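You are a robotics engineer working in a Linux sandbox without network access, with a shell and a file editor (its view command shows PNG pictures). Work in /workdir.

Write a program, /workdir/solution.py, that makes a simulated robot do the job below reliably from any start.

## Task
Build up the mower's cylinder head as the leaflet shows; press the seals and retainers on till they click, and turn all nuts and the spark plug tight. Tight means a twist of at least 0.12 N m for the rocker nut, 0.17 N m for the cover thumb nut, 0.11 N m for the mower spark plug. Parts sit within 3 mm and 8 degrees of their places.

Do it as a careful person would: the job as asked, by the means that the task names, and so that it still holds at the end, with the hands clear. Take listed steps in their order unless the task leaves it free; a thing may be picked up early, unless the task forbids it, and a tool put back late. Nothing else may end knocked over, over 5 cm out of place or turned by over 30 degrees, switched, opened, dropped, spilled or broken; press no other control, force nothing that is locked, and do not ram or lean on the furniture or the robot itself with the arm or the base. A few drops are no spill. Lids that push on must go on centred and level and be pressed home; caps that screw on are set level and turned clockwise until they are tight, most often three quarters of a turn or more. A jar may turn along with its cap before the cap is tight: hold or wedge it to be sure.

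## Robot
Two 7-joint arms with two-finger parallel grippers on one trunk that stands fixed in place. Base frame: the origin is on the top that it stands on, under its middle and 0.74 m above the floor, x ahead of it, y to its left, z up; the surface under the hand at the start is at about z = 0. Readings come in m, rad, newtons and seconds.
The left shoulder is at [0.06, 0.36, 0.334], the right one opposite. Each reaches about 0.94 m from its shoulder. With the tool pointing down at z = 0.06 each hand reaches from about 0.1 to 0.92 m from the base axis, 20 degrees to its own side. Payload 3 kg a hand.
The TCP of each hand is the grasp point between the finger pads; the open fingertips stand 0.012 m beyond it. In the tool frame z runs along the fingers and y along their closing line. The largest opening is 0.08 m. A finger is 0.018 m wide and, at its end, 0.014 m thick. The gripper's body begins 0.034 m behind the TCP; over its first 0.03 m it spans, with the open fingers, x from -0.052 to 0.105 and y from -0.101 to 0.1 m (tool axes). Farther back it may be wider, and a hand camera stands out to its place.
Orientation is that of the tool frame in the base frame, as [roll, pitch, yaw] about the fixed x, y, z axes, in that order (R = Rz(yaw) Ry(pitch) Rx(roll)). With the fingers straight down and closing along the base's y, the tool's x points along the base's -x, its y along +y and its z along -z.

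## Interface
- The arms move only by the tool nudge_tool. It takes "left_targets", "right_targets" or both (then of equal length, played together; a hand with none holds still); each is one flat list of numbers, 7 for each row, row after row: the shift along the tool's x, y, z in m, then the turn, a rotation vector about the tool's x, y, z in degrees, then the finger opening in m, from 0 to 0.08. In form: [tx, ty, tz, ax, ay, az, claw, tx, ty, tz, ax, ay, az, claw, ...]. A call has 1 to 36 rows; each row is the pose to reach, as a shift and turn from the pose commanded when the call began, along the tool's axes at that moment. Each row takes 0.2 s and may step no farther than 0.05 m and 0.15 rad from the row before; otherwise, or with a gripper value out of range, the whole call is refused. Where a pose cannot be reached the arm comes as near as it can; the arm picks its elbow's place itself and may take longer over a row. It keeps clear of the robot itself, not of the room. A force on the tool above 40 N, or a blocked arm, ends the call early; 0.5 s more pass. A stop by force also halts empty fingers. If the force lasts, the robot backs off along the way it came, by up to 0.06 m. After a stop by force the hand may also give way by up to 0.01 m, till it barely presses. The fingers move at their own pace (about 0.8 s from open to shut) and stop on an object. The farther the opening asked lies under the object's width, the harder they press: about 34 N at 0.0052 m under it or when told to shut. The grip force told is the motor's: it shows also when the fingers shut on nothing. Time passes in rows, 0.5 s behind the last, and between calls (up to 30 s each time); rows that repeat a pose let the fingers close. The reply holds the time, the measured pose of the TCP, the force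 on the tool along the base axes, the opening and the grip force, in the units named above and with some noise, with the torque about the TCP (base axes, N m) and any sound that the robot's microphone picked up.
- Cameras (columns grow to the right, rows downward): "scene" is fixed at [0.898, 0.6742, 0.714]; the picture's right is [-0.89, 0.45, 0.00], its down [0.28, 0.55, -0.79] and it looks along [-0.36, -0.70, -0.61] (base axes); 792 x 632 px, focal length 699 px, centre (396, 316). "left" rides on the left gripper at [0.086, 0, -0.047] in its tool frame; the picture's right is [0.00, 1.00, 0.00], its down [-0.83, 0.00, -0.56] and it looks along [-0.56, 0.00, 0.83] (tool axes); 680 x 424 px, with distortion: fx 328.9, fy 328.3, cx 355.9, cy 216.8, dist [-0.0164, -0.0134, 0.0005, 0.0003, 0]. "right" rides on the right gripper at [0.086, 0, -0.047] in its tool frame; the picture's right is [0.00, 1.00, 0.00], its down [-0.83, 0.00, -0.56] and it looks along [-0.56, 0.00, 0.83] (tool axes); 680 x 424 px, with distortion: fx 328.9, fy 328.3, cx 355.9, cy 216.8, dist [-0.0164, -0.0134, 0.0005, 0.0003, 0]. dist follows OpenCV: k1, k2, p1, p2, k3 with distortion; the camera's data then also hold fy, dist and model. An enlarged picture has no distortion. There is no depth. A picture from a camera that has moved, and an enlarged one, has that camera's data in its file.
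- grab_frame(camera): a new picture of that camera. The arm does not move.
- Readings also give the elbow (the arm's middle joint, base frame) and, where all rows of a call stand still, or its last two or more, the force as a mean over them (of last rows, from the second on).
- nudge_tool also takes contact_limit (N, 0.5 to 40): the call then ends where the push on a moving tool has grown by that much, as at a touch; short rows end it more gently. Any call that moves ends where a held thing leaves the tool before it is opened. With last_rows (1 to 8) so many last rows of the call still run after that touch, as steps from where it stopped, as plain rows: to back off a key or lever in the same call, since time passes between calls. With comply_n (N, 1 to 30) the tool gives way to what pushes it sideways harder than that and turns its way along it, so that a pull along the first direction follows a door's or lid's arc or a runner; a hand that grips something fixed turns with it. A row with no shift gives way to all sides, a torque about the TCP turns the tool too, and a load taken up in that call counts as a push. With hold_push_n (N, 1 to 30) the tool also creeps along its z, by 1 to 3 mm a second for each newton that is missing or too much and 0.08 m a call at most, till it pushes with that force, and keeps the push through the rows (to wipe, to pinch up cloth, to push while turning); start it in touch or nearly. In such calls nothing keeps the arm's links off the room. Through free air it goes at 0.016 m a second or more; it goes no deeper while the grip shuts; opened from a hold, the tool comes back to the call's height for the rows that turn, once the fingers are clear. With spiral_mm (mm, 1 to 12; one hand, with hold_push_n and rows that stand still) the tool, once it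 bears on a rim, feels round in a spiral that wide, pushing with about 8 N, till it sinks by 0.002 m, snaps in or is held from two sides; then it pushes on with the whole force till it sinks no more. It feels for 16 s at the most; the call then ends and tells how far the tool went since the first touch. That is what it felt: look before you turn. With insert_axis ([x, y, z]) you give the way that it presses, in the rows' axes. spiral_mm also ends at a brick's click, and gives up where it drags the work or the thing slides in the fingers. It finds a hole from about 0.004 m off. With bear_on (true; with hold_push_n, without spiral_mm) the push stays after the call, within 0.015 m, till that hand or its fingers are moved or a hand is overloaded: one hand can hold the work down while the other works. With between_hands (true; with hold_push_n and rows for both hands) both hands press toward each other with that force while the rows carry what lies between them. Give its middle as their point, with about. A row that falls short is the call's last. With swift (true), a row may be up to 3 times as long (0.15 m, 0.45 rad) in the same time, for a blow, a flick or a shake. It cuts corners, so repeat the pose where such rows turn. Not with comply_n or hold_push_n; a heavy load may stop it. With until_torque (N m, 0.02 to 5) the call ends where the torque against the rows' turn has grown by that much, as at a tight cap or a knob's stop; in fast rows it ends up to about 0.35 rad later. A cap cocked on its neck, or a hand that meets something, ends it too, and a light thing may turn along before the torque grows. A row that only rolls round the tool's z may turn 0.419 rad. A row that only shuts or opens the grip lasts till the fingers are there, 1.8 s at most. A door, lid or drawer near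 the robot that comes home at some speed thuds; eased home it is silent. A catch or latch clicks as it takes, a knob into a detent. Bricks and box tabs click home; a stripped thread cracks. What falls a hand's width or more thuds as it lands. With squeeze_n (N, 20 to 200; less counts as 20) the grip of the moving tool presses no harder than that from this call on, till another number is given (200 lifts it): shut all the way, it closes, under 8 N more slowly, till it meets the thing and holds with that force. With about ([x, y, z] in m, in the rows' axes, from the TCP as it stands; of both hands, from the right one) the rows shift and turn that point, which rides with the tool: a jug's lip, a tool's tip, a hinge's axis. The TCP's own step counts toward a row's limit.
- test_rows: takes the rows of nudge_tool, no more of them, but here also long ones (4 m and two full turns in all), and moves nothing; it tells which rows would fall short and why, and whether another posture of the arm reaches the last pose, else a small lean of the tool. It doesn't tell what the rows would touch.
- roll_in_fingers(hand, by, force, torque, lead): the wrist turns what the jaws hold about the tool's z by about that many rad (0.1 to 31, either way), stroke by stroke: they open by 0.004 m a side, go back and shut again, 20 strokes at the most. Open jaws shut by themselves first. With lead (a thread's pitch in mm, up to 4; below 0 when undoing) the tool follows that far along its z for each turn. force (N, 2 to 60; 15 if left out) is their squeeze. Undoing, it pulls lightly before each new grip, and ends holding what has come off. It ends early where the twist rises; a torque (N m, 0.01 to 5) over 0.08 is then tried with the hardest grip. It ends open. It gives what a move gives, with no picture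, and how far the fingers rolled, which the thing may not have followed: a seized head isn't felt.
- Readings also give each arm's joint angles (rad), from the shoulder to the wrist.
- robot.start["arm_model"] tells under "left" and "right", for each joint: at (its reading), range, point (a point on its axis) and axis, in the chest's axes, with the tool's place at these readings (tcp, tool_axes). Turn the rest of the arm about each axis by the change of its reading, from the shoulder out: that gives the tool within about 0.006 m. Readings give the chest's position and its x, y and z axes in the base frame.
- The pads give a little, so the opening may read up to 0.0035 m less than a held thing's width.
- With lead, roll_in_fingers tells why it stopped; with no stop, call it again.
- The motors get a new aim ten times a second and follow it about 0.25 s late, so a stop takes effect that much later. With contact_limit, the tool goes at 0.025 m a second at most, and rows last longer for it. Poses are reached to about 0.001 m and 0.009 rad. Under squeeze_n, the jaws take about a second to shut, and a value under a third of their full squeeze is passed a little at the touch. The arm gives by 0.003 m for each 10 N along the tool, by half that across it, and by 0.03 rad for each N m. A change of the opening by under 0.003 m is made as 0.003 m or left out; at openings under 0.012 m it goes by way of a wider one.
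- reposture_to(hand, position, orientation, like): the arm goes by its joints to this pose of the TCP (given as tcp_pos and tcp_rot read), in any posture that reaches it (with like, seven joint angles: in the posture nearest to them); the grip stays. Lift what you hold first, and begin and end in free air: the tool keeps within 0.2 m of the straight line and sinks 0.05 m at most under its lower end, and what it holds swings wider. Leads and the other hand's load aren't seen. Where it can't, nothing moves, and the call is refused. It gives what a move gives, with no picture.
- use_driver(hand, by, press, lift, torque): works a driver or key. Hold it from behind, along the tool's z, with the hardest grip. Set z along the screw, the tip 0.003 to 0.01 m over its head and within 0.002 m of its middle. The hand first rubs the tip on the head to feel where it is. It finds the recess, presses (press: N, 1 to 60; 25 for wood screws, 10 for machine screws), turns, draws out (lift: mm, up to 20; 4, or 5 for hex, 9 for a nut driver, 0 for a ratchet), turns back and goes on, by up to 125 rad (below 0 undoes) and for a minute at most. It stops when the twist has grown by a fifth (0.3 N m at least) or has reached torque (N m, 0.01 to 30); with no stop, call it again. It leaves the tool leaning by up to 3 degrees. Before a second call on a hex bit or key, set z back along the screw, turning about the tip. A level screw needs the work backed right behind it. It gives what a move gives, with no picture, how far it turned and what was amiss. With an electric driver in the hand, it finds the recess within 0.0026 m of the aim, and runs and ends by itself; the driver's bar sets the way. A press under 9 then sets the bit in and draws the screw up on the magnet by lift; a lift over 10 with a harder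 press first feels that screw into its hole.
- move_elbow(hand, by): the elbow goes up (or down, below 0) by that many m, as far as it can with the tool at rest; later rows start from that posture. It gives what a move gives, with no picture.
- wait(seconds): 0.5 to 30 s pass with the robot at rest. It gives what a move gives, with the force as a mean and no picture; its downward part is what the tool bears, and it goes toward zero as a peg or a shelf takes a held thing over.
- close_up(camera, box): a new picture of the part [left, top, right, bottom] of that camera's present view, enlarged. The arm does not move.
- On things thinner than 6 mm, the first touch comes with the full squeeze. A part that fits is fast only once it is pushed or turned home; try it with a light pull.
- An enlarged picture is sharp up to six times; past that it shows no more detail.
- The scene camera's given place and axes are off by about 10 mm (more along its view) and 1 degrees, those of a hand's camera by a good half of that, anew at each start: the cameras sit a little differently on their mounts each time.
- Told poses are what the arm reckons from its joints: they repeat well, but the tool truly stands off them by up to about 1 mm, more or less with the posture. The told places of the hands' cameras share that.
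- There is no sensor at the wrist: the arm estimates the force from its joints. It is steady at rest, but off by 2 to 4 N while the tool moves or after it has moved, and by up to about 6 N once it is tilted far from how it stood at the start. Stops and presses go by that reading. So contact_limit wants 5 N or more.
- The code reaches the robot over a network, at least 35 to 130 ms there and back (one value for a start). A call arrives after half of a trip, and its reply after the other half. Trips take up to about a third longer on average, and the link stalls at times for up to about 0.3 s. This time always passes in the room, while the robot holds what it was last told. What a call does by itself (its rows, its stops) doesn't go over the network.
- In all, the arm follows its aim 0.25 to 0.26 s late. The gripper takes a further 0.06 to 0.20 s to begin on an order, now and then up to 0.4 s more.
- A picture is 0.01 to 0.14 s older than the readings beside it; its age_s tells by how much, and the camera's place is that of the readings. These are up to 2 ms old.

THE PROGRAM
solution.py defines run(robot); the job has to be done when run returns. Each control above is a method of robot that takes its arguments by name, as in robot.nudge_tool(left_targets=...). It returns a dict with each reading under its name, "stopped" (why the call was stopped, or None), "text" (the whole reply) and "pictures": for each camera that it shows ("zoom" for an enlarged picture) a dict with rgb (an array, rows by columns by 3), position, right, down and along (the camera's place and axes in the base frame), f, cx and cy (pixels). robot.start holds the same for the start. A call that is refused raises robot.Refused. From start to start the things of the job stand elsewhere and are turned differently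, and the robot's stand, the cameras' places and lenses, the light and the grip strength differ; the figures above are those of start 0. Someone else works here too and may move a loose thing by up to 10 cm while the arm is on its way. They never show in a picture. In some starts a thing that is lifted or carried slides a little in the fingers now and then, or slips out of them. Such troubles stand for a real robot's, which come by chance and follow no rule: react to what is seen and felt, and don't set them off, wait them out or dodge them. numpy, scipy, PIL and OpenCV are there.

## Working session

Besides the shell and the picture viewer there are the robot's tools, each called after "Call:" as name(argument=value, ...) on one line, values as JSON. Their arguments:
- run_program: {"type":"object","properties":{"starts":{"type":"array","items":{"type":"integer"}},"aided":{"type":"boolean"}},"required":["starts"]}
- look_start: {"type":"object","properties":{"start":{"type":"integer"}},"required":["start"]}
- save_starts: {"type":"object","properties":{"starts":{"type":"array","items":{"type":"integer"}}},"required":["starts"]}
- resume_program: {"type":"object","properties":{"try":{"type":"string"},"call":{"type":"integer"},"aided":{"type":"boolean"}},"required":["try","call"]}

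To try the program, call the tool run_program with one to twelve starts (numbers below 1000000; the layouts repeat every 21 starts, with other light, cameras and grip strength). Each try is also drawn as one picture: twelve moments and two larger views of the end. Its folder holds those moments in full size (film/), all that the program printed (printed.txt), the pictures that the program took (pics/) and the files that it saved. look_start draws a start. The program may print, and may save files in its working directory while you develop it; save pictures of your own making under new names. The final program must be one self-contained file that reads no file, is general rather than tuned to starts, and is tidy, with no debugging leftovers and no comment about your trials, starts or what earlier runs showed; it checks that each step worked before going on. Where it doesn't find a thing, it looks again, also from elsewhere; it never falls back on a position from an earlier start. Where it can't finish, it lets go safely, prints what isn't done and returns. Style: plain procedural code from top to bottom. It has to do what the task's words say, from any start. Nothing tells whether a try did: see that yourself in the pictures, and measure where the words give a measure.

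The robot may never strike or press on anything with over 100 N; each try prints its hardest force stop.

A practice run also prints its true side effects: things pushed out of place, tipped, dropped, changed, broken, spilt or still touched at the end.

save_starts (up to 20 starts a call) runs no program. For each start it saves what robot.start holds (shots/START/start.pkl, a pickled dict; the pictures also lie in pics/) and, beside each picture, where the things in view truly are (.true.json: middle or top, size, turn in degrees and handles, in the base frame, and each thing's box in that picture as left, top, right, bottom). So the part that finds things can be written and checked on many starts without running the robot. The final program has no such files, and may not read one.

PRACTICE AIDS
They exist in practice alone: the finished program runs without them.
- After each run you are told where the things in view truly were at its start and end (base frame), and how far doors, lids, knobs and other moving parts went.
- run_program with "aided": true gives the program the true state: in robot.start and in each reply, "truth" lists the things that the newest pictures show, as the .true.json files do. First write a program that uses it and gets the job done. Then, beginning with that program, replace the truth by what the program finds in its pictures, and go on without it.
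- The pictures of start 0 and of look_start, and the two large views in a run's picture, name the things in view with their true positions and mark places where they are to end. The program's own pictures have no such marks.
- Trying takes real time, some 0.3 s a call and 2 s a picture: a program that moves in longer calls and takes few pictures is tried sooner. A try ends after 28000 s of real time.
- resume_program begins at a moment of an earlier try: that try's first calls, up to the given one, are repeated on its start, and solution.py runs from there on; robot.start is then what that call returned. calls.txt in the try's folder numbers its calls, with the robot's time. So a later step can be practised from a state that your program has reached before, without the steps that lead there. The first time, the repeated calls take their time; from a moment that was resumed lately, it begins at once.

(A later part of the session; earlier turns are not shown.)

View /workdir/pics/a.png

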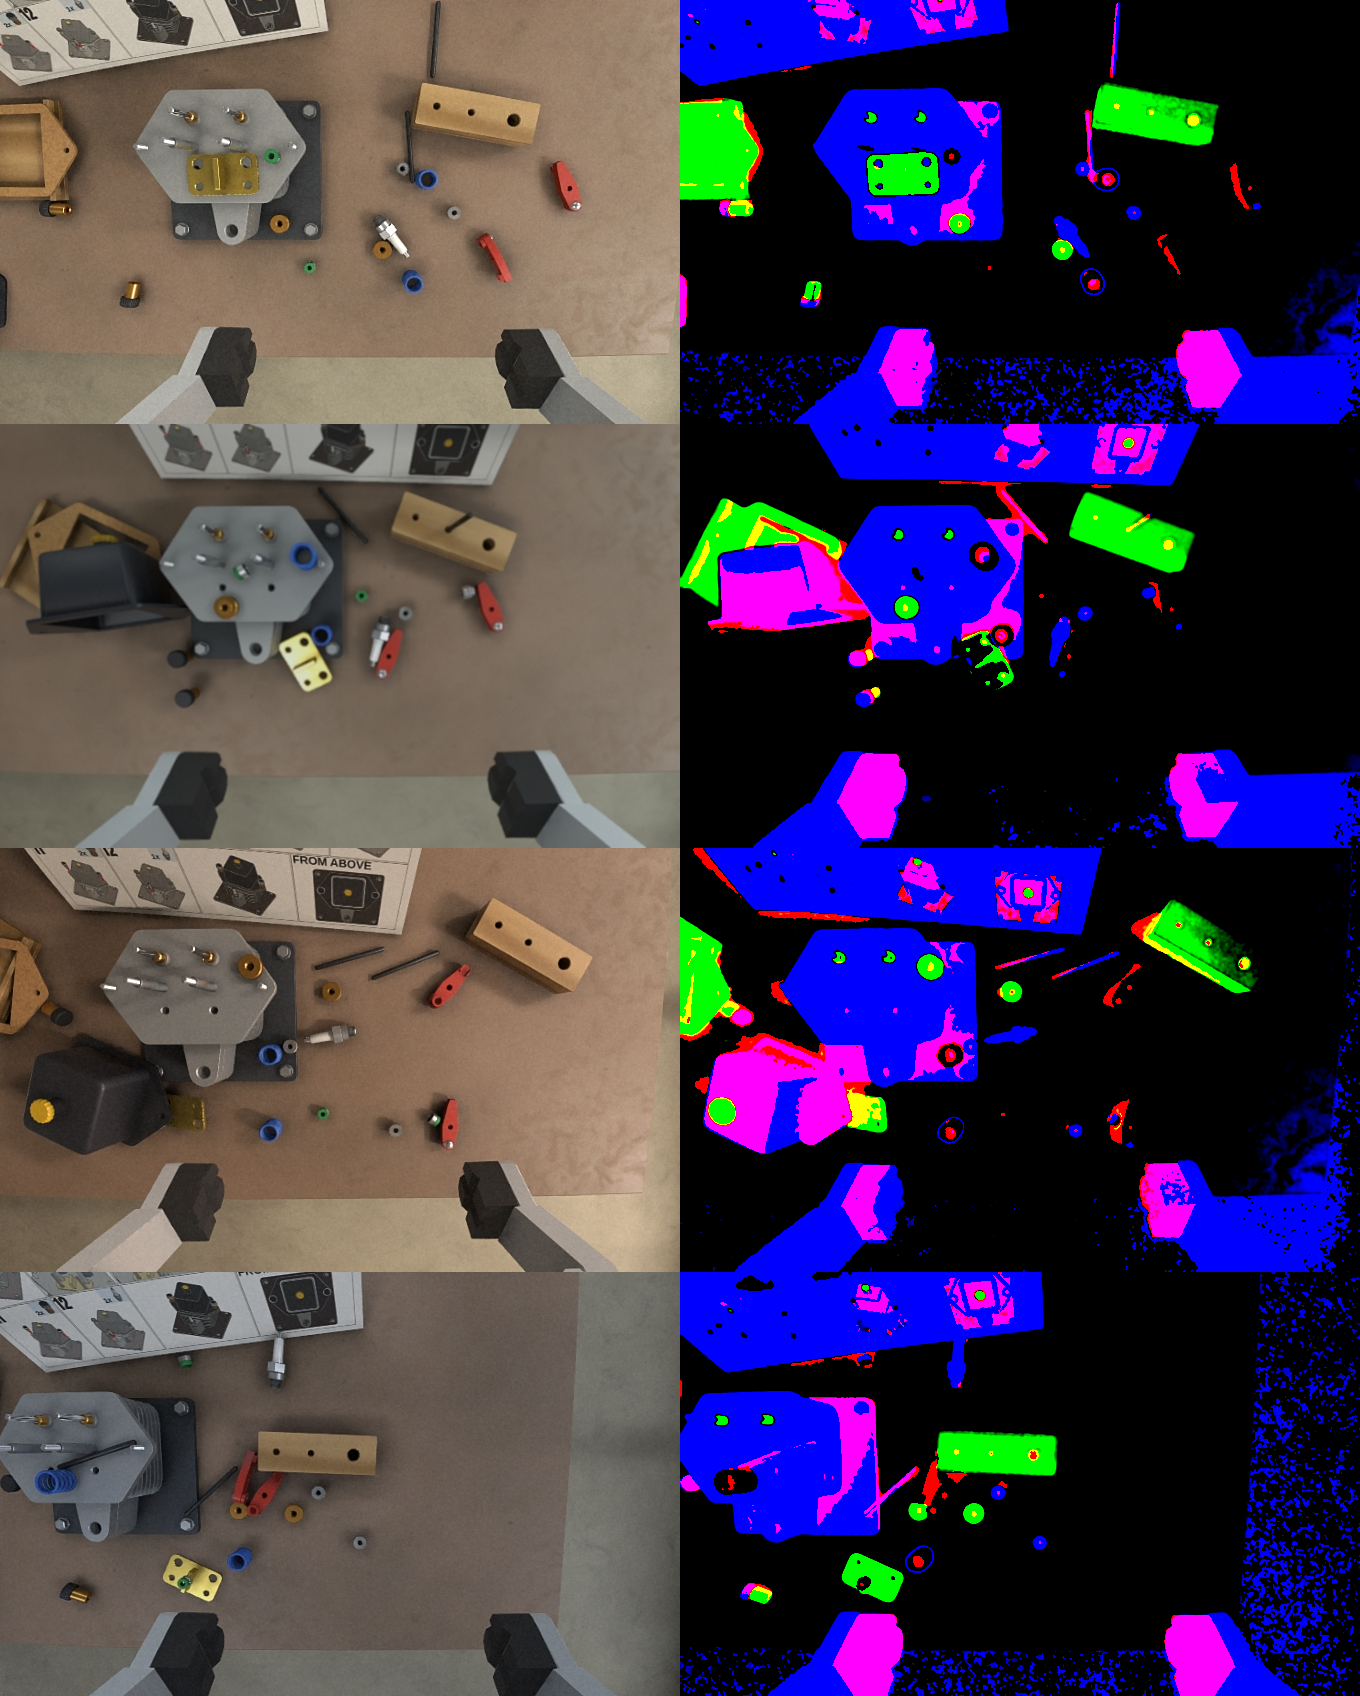

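```bash
cd /workdir; ls; wc -l src/*.py; cat src/a_*.py src/b_*.py
```

```text
F23.pkl
F24.pkl
R12.pkl
__pycache__
brief.py
build.py
build.sh
cal.pkl
cal0.py
cal1.py
cal2.py
calls.py
chat.py
crop.py
cstat.py
dev.py
devrun.py
dims.py
ed.py
exp1.py
exp2.py
exprun.py
final.py
geo.py
harness.py
kin.py
mock.py
mont.py
pics
pr.sh
prog.py
raw.py
runs
shots
showfit.py
showlog.py
slides.py
solution.py
src
src_v1
start0
swiv.py
t1.py
t10.py
t11.py
t12.py
t13.py
t14.py
t15.py
t16.py
t17.py
t18.py
t2.py
t3.py
t4.py
t5.py
t6.py
t7.py
t8.py
t9.py
vis.py
yawtrack.py
  227 src/a_geometry.py
  163 src/b_motion.py
  208 src/c_vision.py
  281 src/d_survey.py
  273 src/e_fetch.py
  300 src/f_fit.py
 1452 total
"""Builds up the mower's cylinder head as the leaflet shows.

Lengths are in mm and angles in degrees. A pose is a 4 x 4 matrix, in the base frame unless
named otherwise. Each thing is described once, as a stack of convex slabs; that gives its
outline for the cameras as well as the room that the gripper has to leave it.
"""
import cv2
import numpy as np
from numpy.linalg import inv, norm
from scipy.spatial.transform import Rotation

HANDS = ('left', 'right')
SIDE = {'left': 1, 'right': -1}
TIP = 12  # the fingertips stand this far beyond the TCP
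DECK = 85  # height of the head's deck over the table

state = {}


class Trouble(Exception):
    """A step did not work."""


# ---------------------------------------------------------------- poses and shapes

def pose(x=0, y=0, z=0, yaw=0, pitch=0, roll=0):
    frame = np.eye(4)
    frame[:3, :3] = Rotation.from_euler('xyz', [roll, pitch, yaw], degrees=True).as_matrix()
    frame[:3, 3] = x, y, z
    return frame


def tool(x=0, y=0, z=0, yaw=0, tilt=0, lean=0):
    """The tool pointing down. A positive tilt raises its camera, lean tips it along the jaws."""
    return pose(x, y, z, yaw, 180 + tilt, lean)


def small(step):
    """The pose of a shift and a rotation vector."""
    frame = np.eye(4)
    frame[:3, :3] = cv2.Rodrigues(np.radians(step[3:6]))[0]
    frame[:3, 3] = step[:3]
    return frame


def raised(frame, height):
    return pose(z=height) @ frame


def apply(frame, points):
    return np.asarray(points) @ frame[:3, :3].T + frame[:3, 3]


def place_of(frame):
    return frame[:3, 3]


def turn_of(frame):
    return Rotation.from_matrix(frame[:3, :3]).as_rotvec(degrees=True)


def yaw_of(frame):
    return np.degrees(np.arctan2(-frame[0, 1], frame[1, 1]))


def angle_between(one, other):
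    """The angle between the z axes of two poses."""
    return np.degrees(np.arccos(np.clip(one[:3, 2] @ other[:3, 2], -1, 1)))


def alike(one, other, shift, turn):
    return norm(place_of(one) - place_of(other)) < shift and norm(turn_of(inv(one) @ other)) < turn


def wrap(angle):
    return (angle + 180) % 360 - 180


def box(x0, x1, y0, y1):
    return [(x1, y0), (x1, y1), (x0, y1), (x0, y0)]


def contour(corners, radius):
    """Points and normals round the hull of discs at the corners, which run counter-clockwise."""
    corners = np.array(corners, float)
    along = np.roll(corners, -1, 0) - corners
    facing = np.arctan2(-along[:, 0], along[:, 1])
    points, angles = [], []
    for i, corner in enumerate(corners):
        sweep = (facing[i] - facing[i - 1]) % (2 * np.pi) or 2 * np.pi
        count = int(np.ceil(sweep / (0.131 if radius > 2 else 0.8)))
        length = int(np.ceil(norm(along[i]) / (4 if norm(along[i]) > 15 else 2)))
        angles += list(facing[i - 1] + sweep * (np.arange(count) + 0.5) / count)
        angles += [facing[i]] * length
        points += [corner] * count + [corner + along[i] * (k + 0.5) / length for k in range(length)]
    normals = np.stack([np.cos(angles), np.sin(angles)], 1)
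    return np.array(points) + radius * normals, normals


def slab(corners, radius, bottom, top, edges='outline', bevel=0.0):
    """An upright convex prism. Of its edges the cameras use 'outline', 'top', 'sides' or 'none'."""
    points, normals = contour(corners, radius)
    straight = (norm(normals - np.roll(normals, 1, 0), axis=1) < 1e-9)
    walls = np.unique(np.vstack([normals[straight], normals[::2]]).round(6), axis=0)
    planes = [(*wall, 0, -(np.array(corners) @ wall).max() - radius) for wall in walls]
    return dict(points=points, normals=normals, bottom=bottom, top=top, edges=edges, bevel=bevel,
                planes=np.array(planes + [(0, 0, 1, -top), (0, 0, -1, bottom)]))


def hole(corners, radius, top, far_radius=None, far_top=None):
    """A hole, which shows its upper rim on the near side and maybe a lower one on the far side."""
    points, normals = contour(corners, radius)
    return dict(points=points, normals=normals, top=top, edges='hole',
                far_points=points + normals * ((far_radius or radius) - radius),
                far_top=top if far_top is None else far_top)


def solids(shape):
    return [piece for piece in shape if piece['edges'] != 'hole']


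AXIS = [(0, 0)]
HEXAGON = [(48, -46), (48, 46), (0, 80), (-48, 46), (-48, -46), (0, -80)]
ROCKER = [(-36, -3), (-30, -5.2), (0, -10), (25, -7.3), (29, -5.3), (31.3, -2), (31.3, 2), (29, 5.3),
          (25, 7.3), (0, 10), (-30, 5.2), (-36, 3)]
SPANNER_FLATS = [(11.9 * np.cos(angle), 11.9 * np.sin(angle)) for angle in np.radians(range(0, 360, 60))]
BOTH = (1, -1)

SHAPES = {
    'seal': [slab(AXIS, 7.2, 6.9, 12, bevel=0.3), slab(AXIS, 7.5, 0, 6.9, 'sides'), hole(AXIS, 3.2, 12)],
    'spring': [slab(AXIS, 12.2, 2.5, 30, bevel=2.5), hole(AXIS, 9, 28)],
    'retainer': [slab(AXIS, 12.46, 3.8, 10.5, bevel=1), slab(AXIS, 8.5, 0, 3.8, 'none'),
                 hole(AXIS, 4.74, 10.5, 3.22, 9)],
    'plate': [slab(box(-13.8, 13.8, -29.8, 29.8), 8.1, 0, 2.7),
              slab(box(-14.5, 14.5, -2, 2), 0.8, 2.7, 18.5, 'top')]
    + [hole([(-12, 26 * s)], 6.1, 2.7, far_top=0.5) for s in BOTH]
    + [hole([(12, 26 * s)], 4.55, 2.7, far_top=0.5) for s in BOTH],
    'pushrod': [slab(AXIS, 3.08, 0, 94, bevel=1.6)],
    'rocker': [slab(ROCKER, 1, 5.9, 15.5), slab([(24, 0)], 6, 0, 19, 'none'), hole(AXIS, 3.35, 15.5)],
    'rocker nut': [slab(AXIS, 8.6, 0, 15, 'top'), hole(AXIS, 3.2, 15)],
    'gasket': [slab(HEXAGON, 12, 0, 4), hole(box(-47.8, 47.8, -45.8, 45.8), 0.1, 4, far_top=0)]
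    + [hole([(0, 80 * s)], 3.65, 4) for s in BOTH],
    'cover': [slab(HEXAGON, 12, 0, 4), slab(box(-36.6, 36.6, -35.1, 35.1), 10.9, 4, 75, 'top', 3.5),
              slab(box(-42, 42, -40, 40), 11, 4, 30, 'none'), slab(AXIS, 11, 75, 91, 'none'),
              slab(AXIS, 12.6, 91, 97, 'top', 0.6)] + [hole([(0, 80 * s)], 3.7, 4) for s in BOTH],
    'thumb nut': [slab(AXIS, 11.3, 21, 32, bevel=1.5), slab(AXIS, 7.95, 0, 21)],
    'plug': [slab(SPANNER_FLATS, 0.1, 19.9, 30.1, 'top')] + [slab(AXIS, *step) for step in (
        (7, 0, 11.4, 'sides'), (10, 11.4, 19.9), (6.9, 30.8, 38), (5.9, 38, 48, 'sides'), (5.65, 48, 58, 'sides'),
        (4, 58, 61.3, 'top'), (2.95, 61.3, 68.3, 'top'), (2.1, 68.3, 69, 'top'))],
    'rack': [slab(box(-23, 23, -70, 70), 1, 0, 40, 'top')],
    'board': [slab(box(-66, 66, -62, 62), 0.1, 0, 5, 'none')]
    + [slab(box(-66, 66, 52.5 * s - 4, 52.5 * s + 4), 0.1, 5, 16, 'none') for s in BOTH],
    'leaflet': [slab(box(-297, 0, -209, 209), 0.1, -130, 0, 'top')],
    'head': [slab(HEXAGON, 12, -10, 0, 'top'), slab(box(-46, 46, -48, 48), 12, -DECK, -10, 'none'),
             slab([(94, 0), (55, 6), (55, -6)], 17, -DECK, -24.6, 'none'), hole([(94, 0)], 7.7, -24.6),
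             slab(box(-57, 106, -92, 92), 8, -DECK, -76, 'none')]
    + [slab([(u, 86 * s)], 10, -76, -68, 'none') for u in (-51, 100) for s in BOTH]
    + [piece for s in BOTH for piece in (
        slab([(-30, 26 * s)], 5.4, 3, 12, 'sides'), slab([(-30, 26 * s)], 3, 12, 44, 'sides'),
        slab([(0, 26 * s)], 5, 0, 44, 'sides'), slab([(0, 26 * s)], 3, 44, 61, 'none'),
        slab([(0, 80 * s)], 3, 0, 17, 'none'), hole([(24, 26 * s)], 3.7, 0))],
}


def fingers(opening):
    """Both fingers, in the tool frame."""
    steps = ((9, 15, -6, TIP), (10.5, 21, -20, -6), (10.5, 26, -34, -20))
    return [slab(box(-width, width, *sorted((s * opening / 2, s * (opening / 2 + thick)))), 0.1, z0, z1)
            for s in BOTH for width, thick, z0, z1 in steps]


def skin(shape, spacing=4):
    """Points all over the walls and the upper faces of a shape's slabs."""
    found = []
    for piece in solids(shape):
        low, high = piece['points'].min(0), piece['points'].max(0)
        grid = np.mgrid[low[0]:high[0]:spacing, low[1]:high[1]:spacing].reshape(2, -1).T
        walls = piece['planes'][:-2]
        found.append(at_height(grid[(grid @ walls[:, :2].T + walls[:, 3]).max(1) < 0], piece['top']))
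        count = int(np.ceil((piece['top'] - piece['bottom']) / 8)) + 1
        found += [at_height(piece['points'], z) for z in np.linspace(piece['bottom'], piece['top'], count)]
    return np.vstack(found)


def at_height(points, height):
    return np.column_stack([points, np.broadcast_to(height, len(points))])


PALM = skin([slab(box(-12, 12, -92, 92), 9, -110, -34), slab(box(-52, -20, -21, 21), 0.1, -80, -45),
             slab(box(68, 105, -22, 22), 0.1, -95, -44), slab(AXIS, 52, -210, -110)])


def hidden(points, eye, shape, frame):
    """Which of the points a shape hides from the eye."""
    back = inv(frame)
    points, eye = apply(back, points), apply(back, eye)
    covered = np.zeros(len(points), bool)
    for piece in solids(shape):
        planes = piece['planes']
        here = points @ planes[:, :3].T + planes[:, 3] + 0.4
        there = planes[:, :3] @ eye + planes[:, 3] + 0.4
        crossing = here / np.where(np.abs(here - there) < 1e-9, 1e-9, here - there)
        enter = np.where(here > 0, np.where(there < here, crossing, 2), 0).max(1)
        leave = np.where((there > 0) & (there > here), crossing, 1).min(1)
        covered |= (enter < leave) & (enter < 1)
    return covered


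def clearance(points, things):
    """How far the points stay from the things, with all that lies under an upright one counted in."""
    least = 30.0
    low, high = points.min(0) - 30, points.max(0) + 30
    for thing in things:
        frame = thing['pose']
        for piece in solids(SHAPES[thing['kind']]):
            rims = apply(frame, np.vstack([at_height(piece['points'], piece[z]) for z in ('top', 'bottom')]))
            near, far = rims.min(0), rims.max(0)
            if (far < low).any() or (near > high).any():
                continue
            close = points[(points < far + least).all(1) & (points[:, :2] > near[:2] - least).all(1)]
            if len(close):
                planes = piece['planes'][:-1] if frame[2, 2] > 0.9 else piece['planes']
                gaps = apply(inv(frame), close) @ planes[:, :3].T + planes[:, 3]
                least = max(0.0, min(least, gaps.max(1).min()))
    return least




# ---------------------------------------------------------------- moving the arms

def act(name, **arguments):
    try:
        reply = getattr(state['robot'], name)(**arguments)
    except state['robot'].Refused as refusal:
        raise Trouble('%s was refused: %s' % (name, refusal))
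    state.update({key: value for key, value in reply.items() if key.startswith(HANDS)})
    state['clicked'] |= 'snap' in str(reply.get('heard'))
    if reply.get('heard') or reply.get('stopped') and 'contact_limit' not in arguments: note('  !', name, reply.get('heard'), reply.get('stopped'))  #dev
    return reply


def tcp(hand):
    return pose(*np.multiply(state[hand + '_tcp_pos'], 1000), *np.degrees(state[hand + '_tcp_rot'])[::-1])


def width(hand):
    return state[hand + '_gripper_width'] * 1000


def shoulder(hand):
    return np.array([60, 360 * SIDE[hand], 334])


def bearing(hand, frame):
    x, y, _ = place_of(frame) - shoulder(hand)
    return np.degrees(np.arctan2(y, x))


def inward(hand, frame):
    """The direction across the tool, in its own axes, in which the arm leaves the wrist."""
    across = apply(inv(frame), shoulder(hand) + [0, 0, 100]) * [1, 1, 0]
    return across / norm(across)


def wrist_roll(hand, frame):
    """About how far the last joint stands from the middle of its range."""
    x, y, _ = inward(hand, frame)
    return wrap(np.degrees(np.arctan2(y, x)) + 45 * SIDE[hand])


def sixth_joint(hand, frame):
    return apply(frame, 88 * inward(hand, frame) - [0, 0, 210])


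def stretch(hand, frame):
    """How far the arm has to reach from its shoulder."""
    return norm(sixth_joint(hand, frame) - shoulder(hand))


def reachable(hand, frame):
    """Whether the wrist's range, the arm's length and the fold of its elbow allow a pose."""
    fold = norm((sixth_joint(hand, frame) - shoulder(hand))[:2])
    return abs(wrist_roll(hand, frame)) < 140 and stretch(hand, frame) < 697 and fold > 220


def play_rows(hand, rows, **options):
    """Runs rows of shift, turn and opening, as nudge_tool takes them but in mm."""
    state['opening'][hand] = rows[-1][6]
    scaled = np.array(rows, float) * [0.001, 0.001, 0.001, 1, 1, 1, 0.001]
    return act('nudge_tool', **{hand + '_targets': scaled.ravel().tolist()}, **options)


def play(hand, poses, openings=None, **options):
    back = inv(tcp(hand))
    openings = np.broadcast_to(state['opening'][hand] if openings is None else openings, len(poses))
    return play_rows(hand, [[*place_of(back @ goal), *turn_of(back @ goal), opening]
                            for goal, opening in zip(poses, openings)], **options)


def jaws(hand, opening):
    return play_rows(hand, [[0, 0, 0, 0, 0, 0, opening]])


def line(hand, start, goal, step=45):
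    """Poses from start to goal, turning about the vertical the way round that the wrist allows."""
    spin = wrist_roll(hand, goal) - wrist_roll(hand, start) + wrap(bearing(hand, goal) - bearing(hand, start))
    spin += wrap(yaw_of(goal) - yaw_of(start) - spin)
    rest = turn_of(inv(pose(yaw=spin) @ start) @ goal)
    shift = place_of(goal) - place_of(start)
    count = int(max(1, np.ceil(norm(shift) / step), np.ceil((abs(spin) + norm(rest)) / 8)))
    poses = []
    for share in np.arange(1, count + 1) / count:
        poses.append(pose(yaw=spin * share) @ start @ small([0, 0, 0, *(rest * share)]))
        poses[-1][:3, 3] = place_of(start) + shift * share
    return poses


def follow(hand, poses, openings=None, **options):
    """Goes through any number of poses. Tells whether it was stopped on the way."""
    openings = np.broadcast_to(state['opening'][hand] if openings is None else openings, len(poses))
    while poses:
        back = inv(tcp(hand))
        count = next((i for i, p in enumerate(poses) if i == 36 or i and norm(turn_of(back @ p)) > 165), len(poses))
        if play(hand, poses[:count], openings[:count], **options)['stopped']:
            return True
        poses, openings = poses[count:], openings[count:]
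    return False


def move(hand, goal, step=45, **options):
    return follow(hand, line(hand, tcp(hand), goal, step), **options)


def feel(hand, goal, limit=6):
    """Moves slowly to a pose. Tells whether something was met on the way."""
    return move(hand, goal, max(5, norm(place_of(goal) - place_of(tcp(hand))) / 34), contact_limit=limit)


def settle(hand, goal, tolerance=0.7):
    for _ in range(2):
        if not alike(tcp(hand), goal, tolerance, 0.5):
            follow(hand, line(hand, tcp(hand), goal) + [goal])


def travel(hand, goal, opening=None, height=230):
    """Goes up, across in front of the leaflet and down to a pose. The jaws move once they are up."""
    start = tcp(hand)
    way = [raised(start, max(0, height - start[2, 3])), raised(goal, max(0, height - goal[2, 3]))]
    if norm(place_of(goal)[:2] - place_of(start)[:2]) > 100 and min(way[0][2, 3], way[1][2, 3]) < 320:
        way[1:1] = [pose(x=410 - end[0, 3]) @ end for end in way if end[0, 3] < 400]
    legs = [line(hand, begin, end) if not np.allclose(begin, end) else []
            for begin, end in zip([start] + way, way + [goal])]
    poses = sum(legs, []) + [goal]
    before = state['opening'][hand]
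    openings = [before if opening is None or index < len(legs[0]) else opening for index in range(len(poses))]
    if follow(hand, poses, openings) or not alike(tcp(hand), goal, 6, 4):
        raise Trouble('the %s arm did not get to its place' % hand)


def raise_elbow(hand):
    """Brings the elbow back up if it has swung out to the side."""
    side = np.cross(sixth_joint(hand, tcp(hand)) - shoulder(hand), [0, 0, 1])
    if abs((np.multiply(state[hand + '_elbow'], 1000) - shoulder(hand)) @ side) > 100 * norm(side):
        before = state[hand + '_elbow']  #dev
        act('move_elbow', hand=hand, by=0.2)
        note('elbow', before, state[hand + '_elbow'])  #dev


def park(hand):
    rest = tool(450, 430 * SIDE[hand], 340)
    if alike(tcp(hand), rest, 20, 10):
        return
    try:
        travel(hand, rest, height=260)
    except Trouble:
        if tcp(hand)[2, 3] < 250:
            raise
        act('reposture_to', hand=hand, position=(place_of(rest) / 1000).tolist(), orientation=[np.pi, 0, np.pi],
            like=state['robot'].start[hand + '_joint angles'])
    raise_elbow(hand)


def other_hand(hand):
    return 'right' if hand == 'left' else 'left'


def use(hand):
    """Gives one hand the room by parking the other."""
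    park(other_hand(hand))
```

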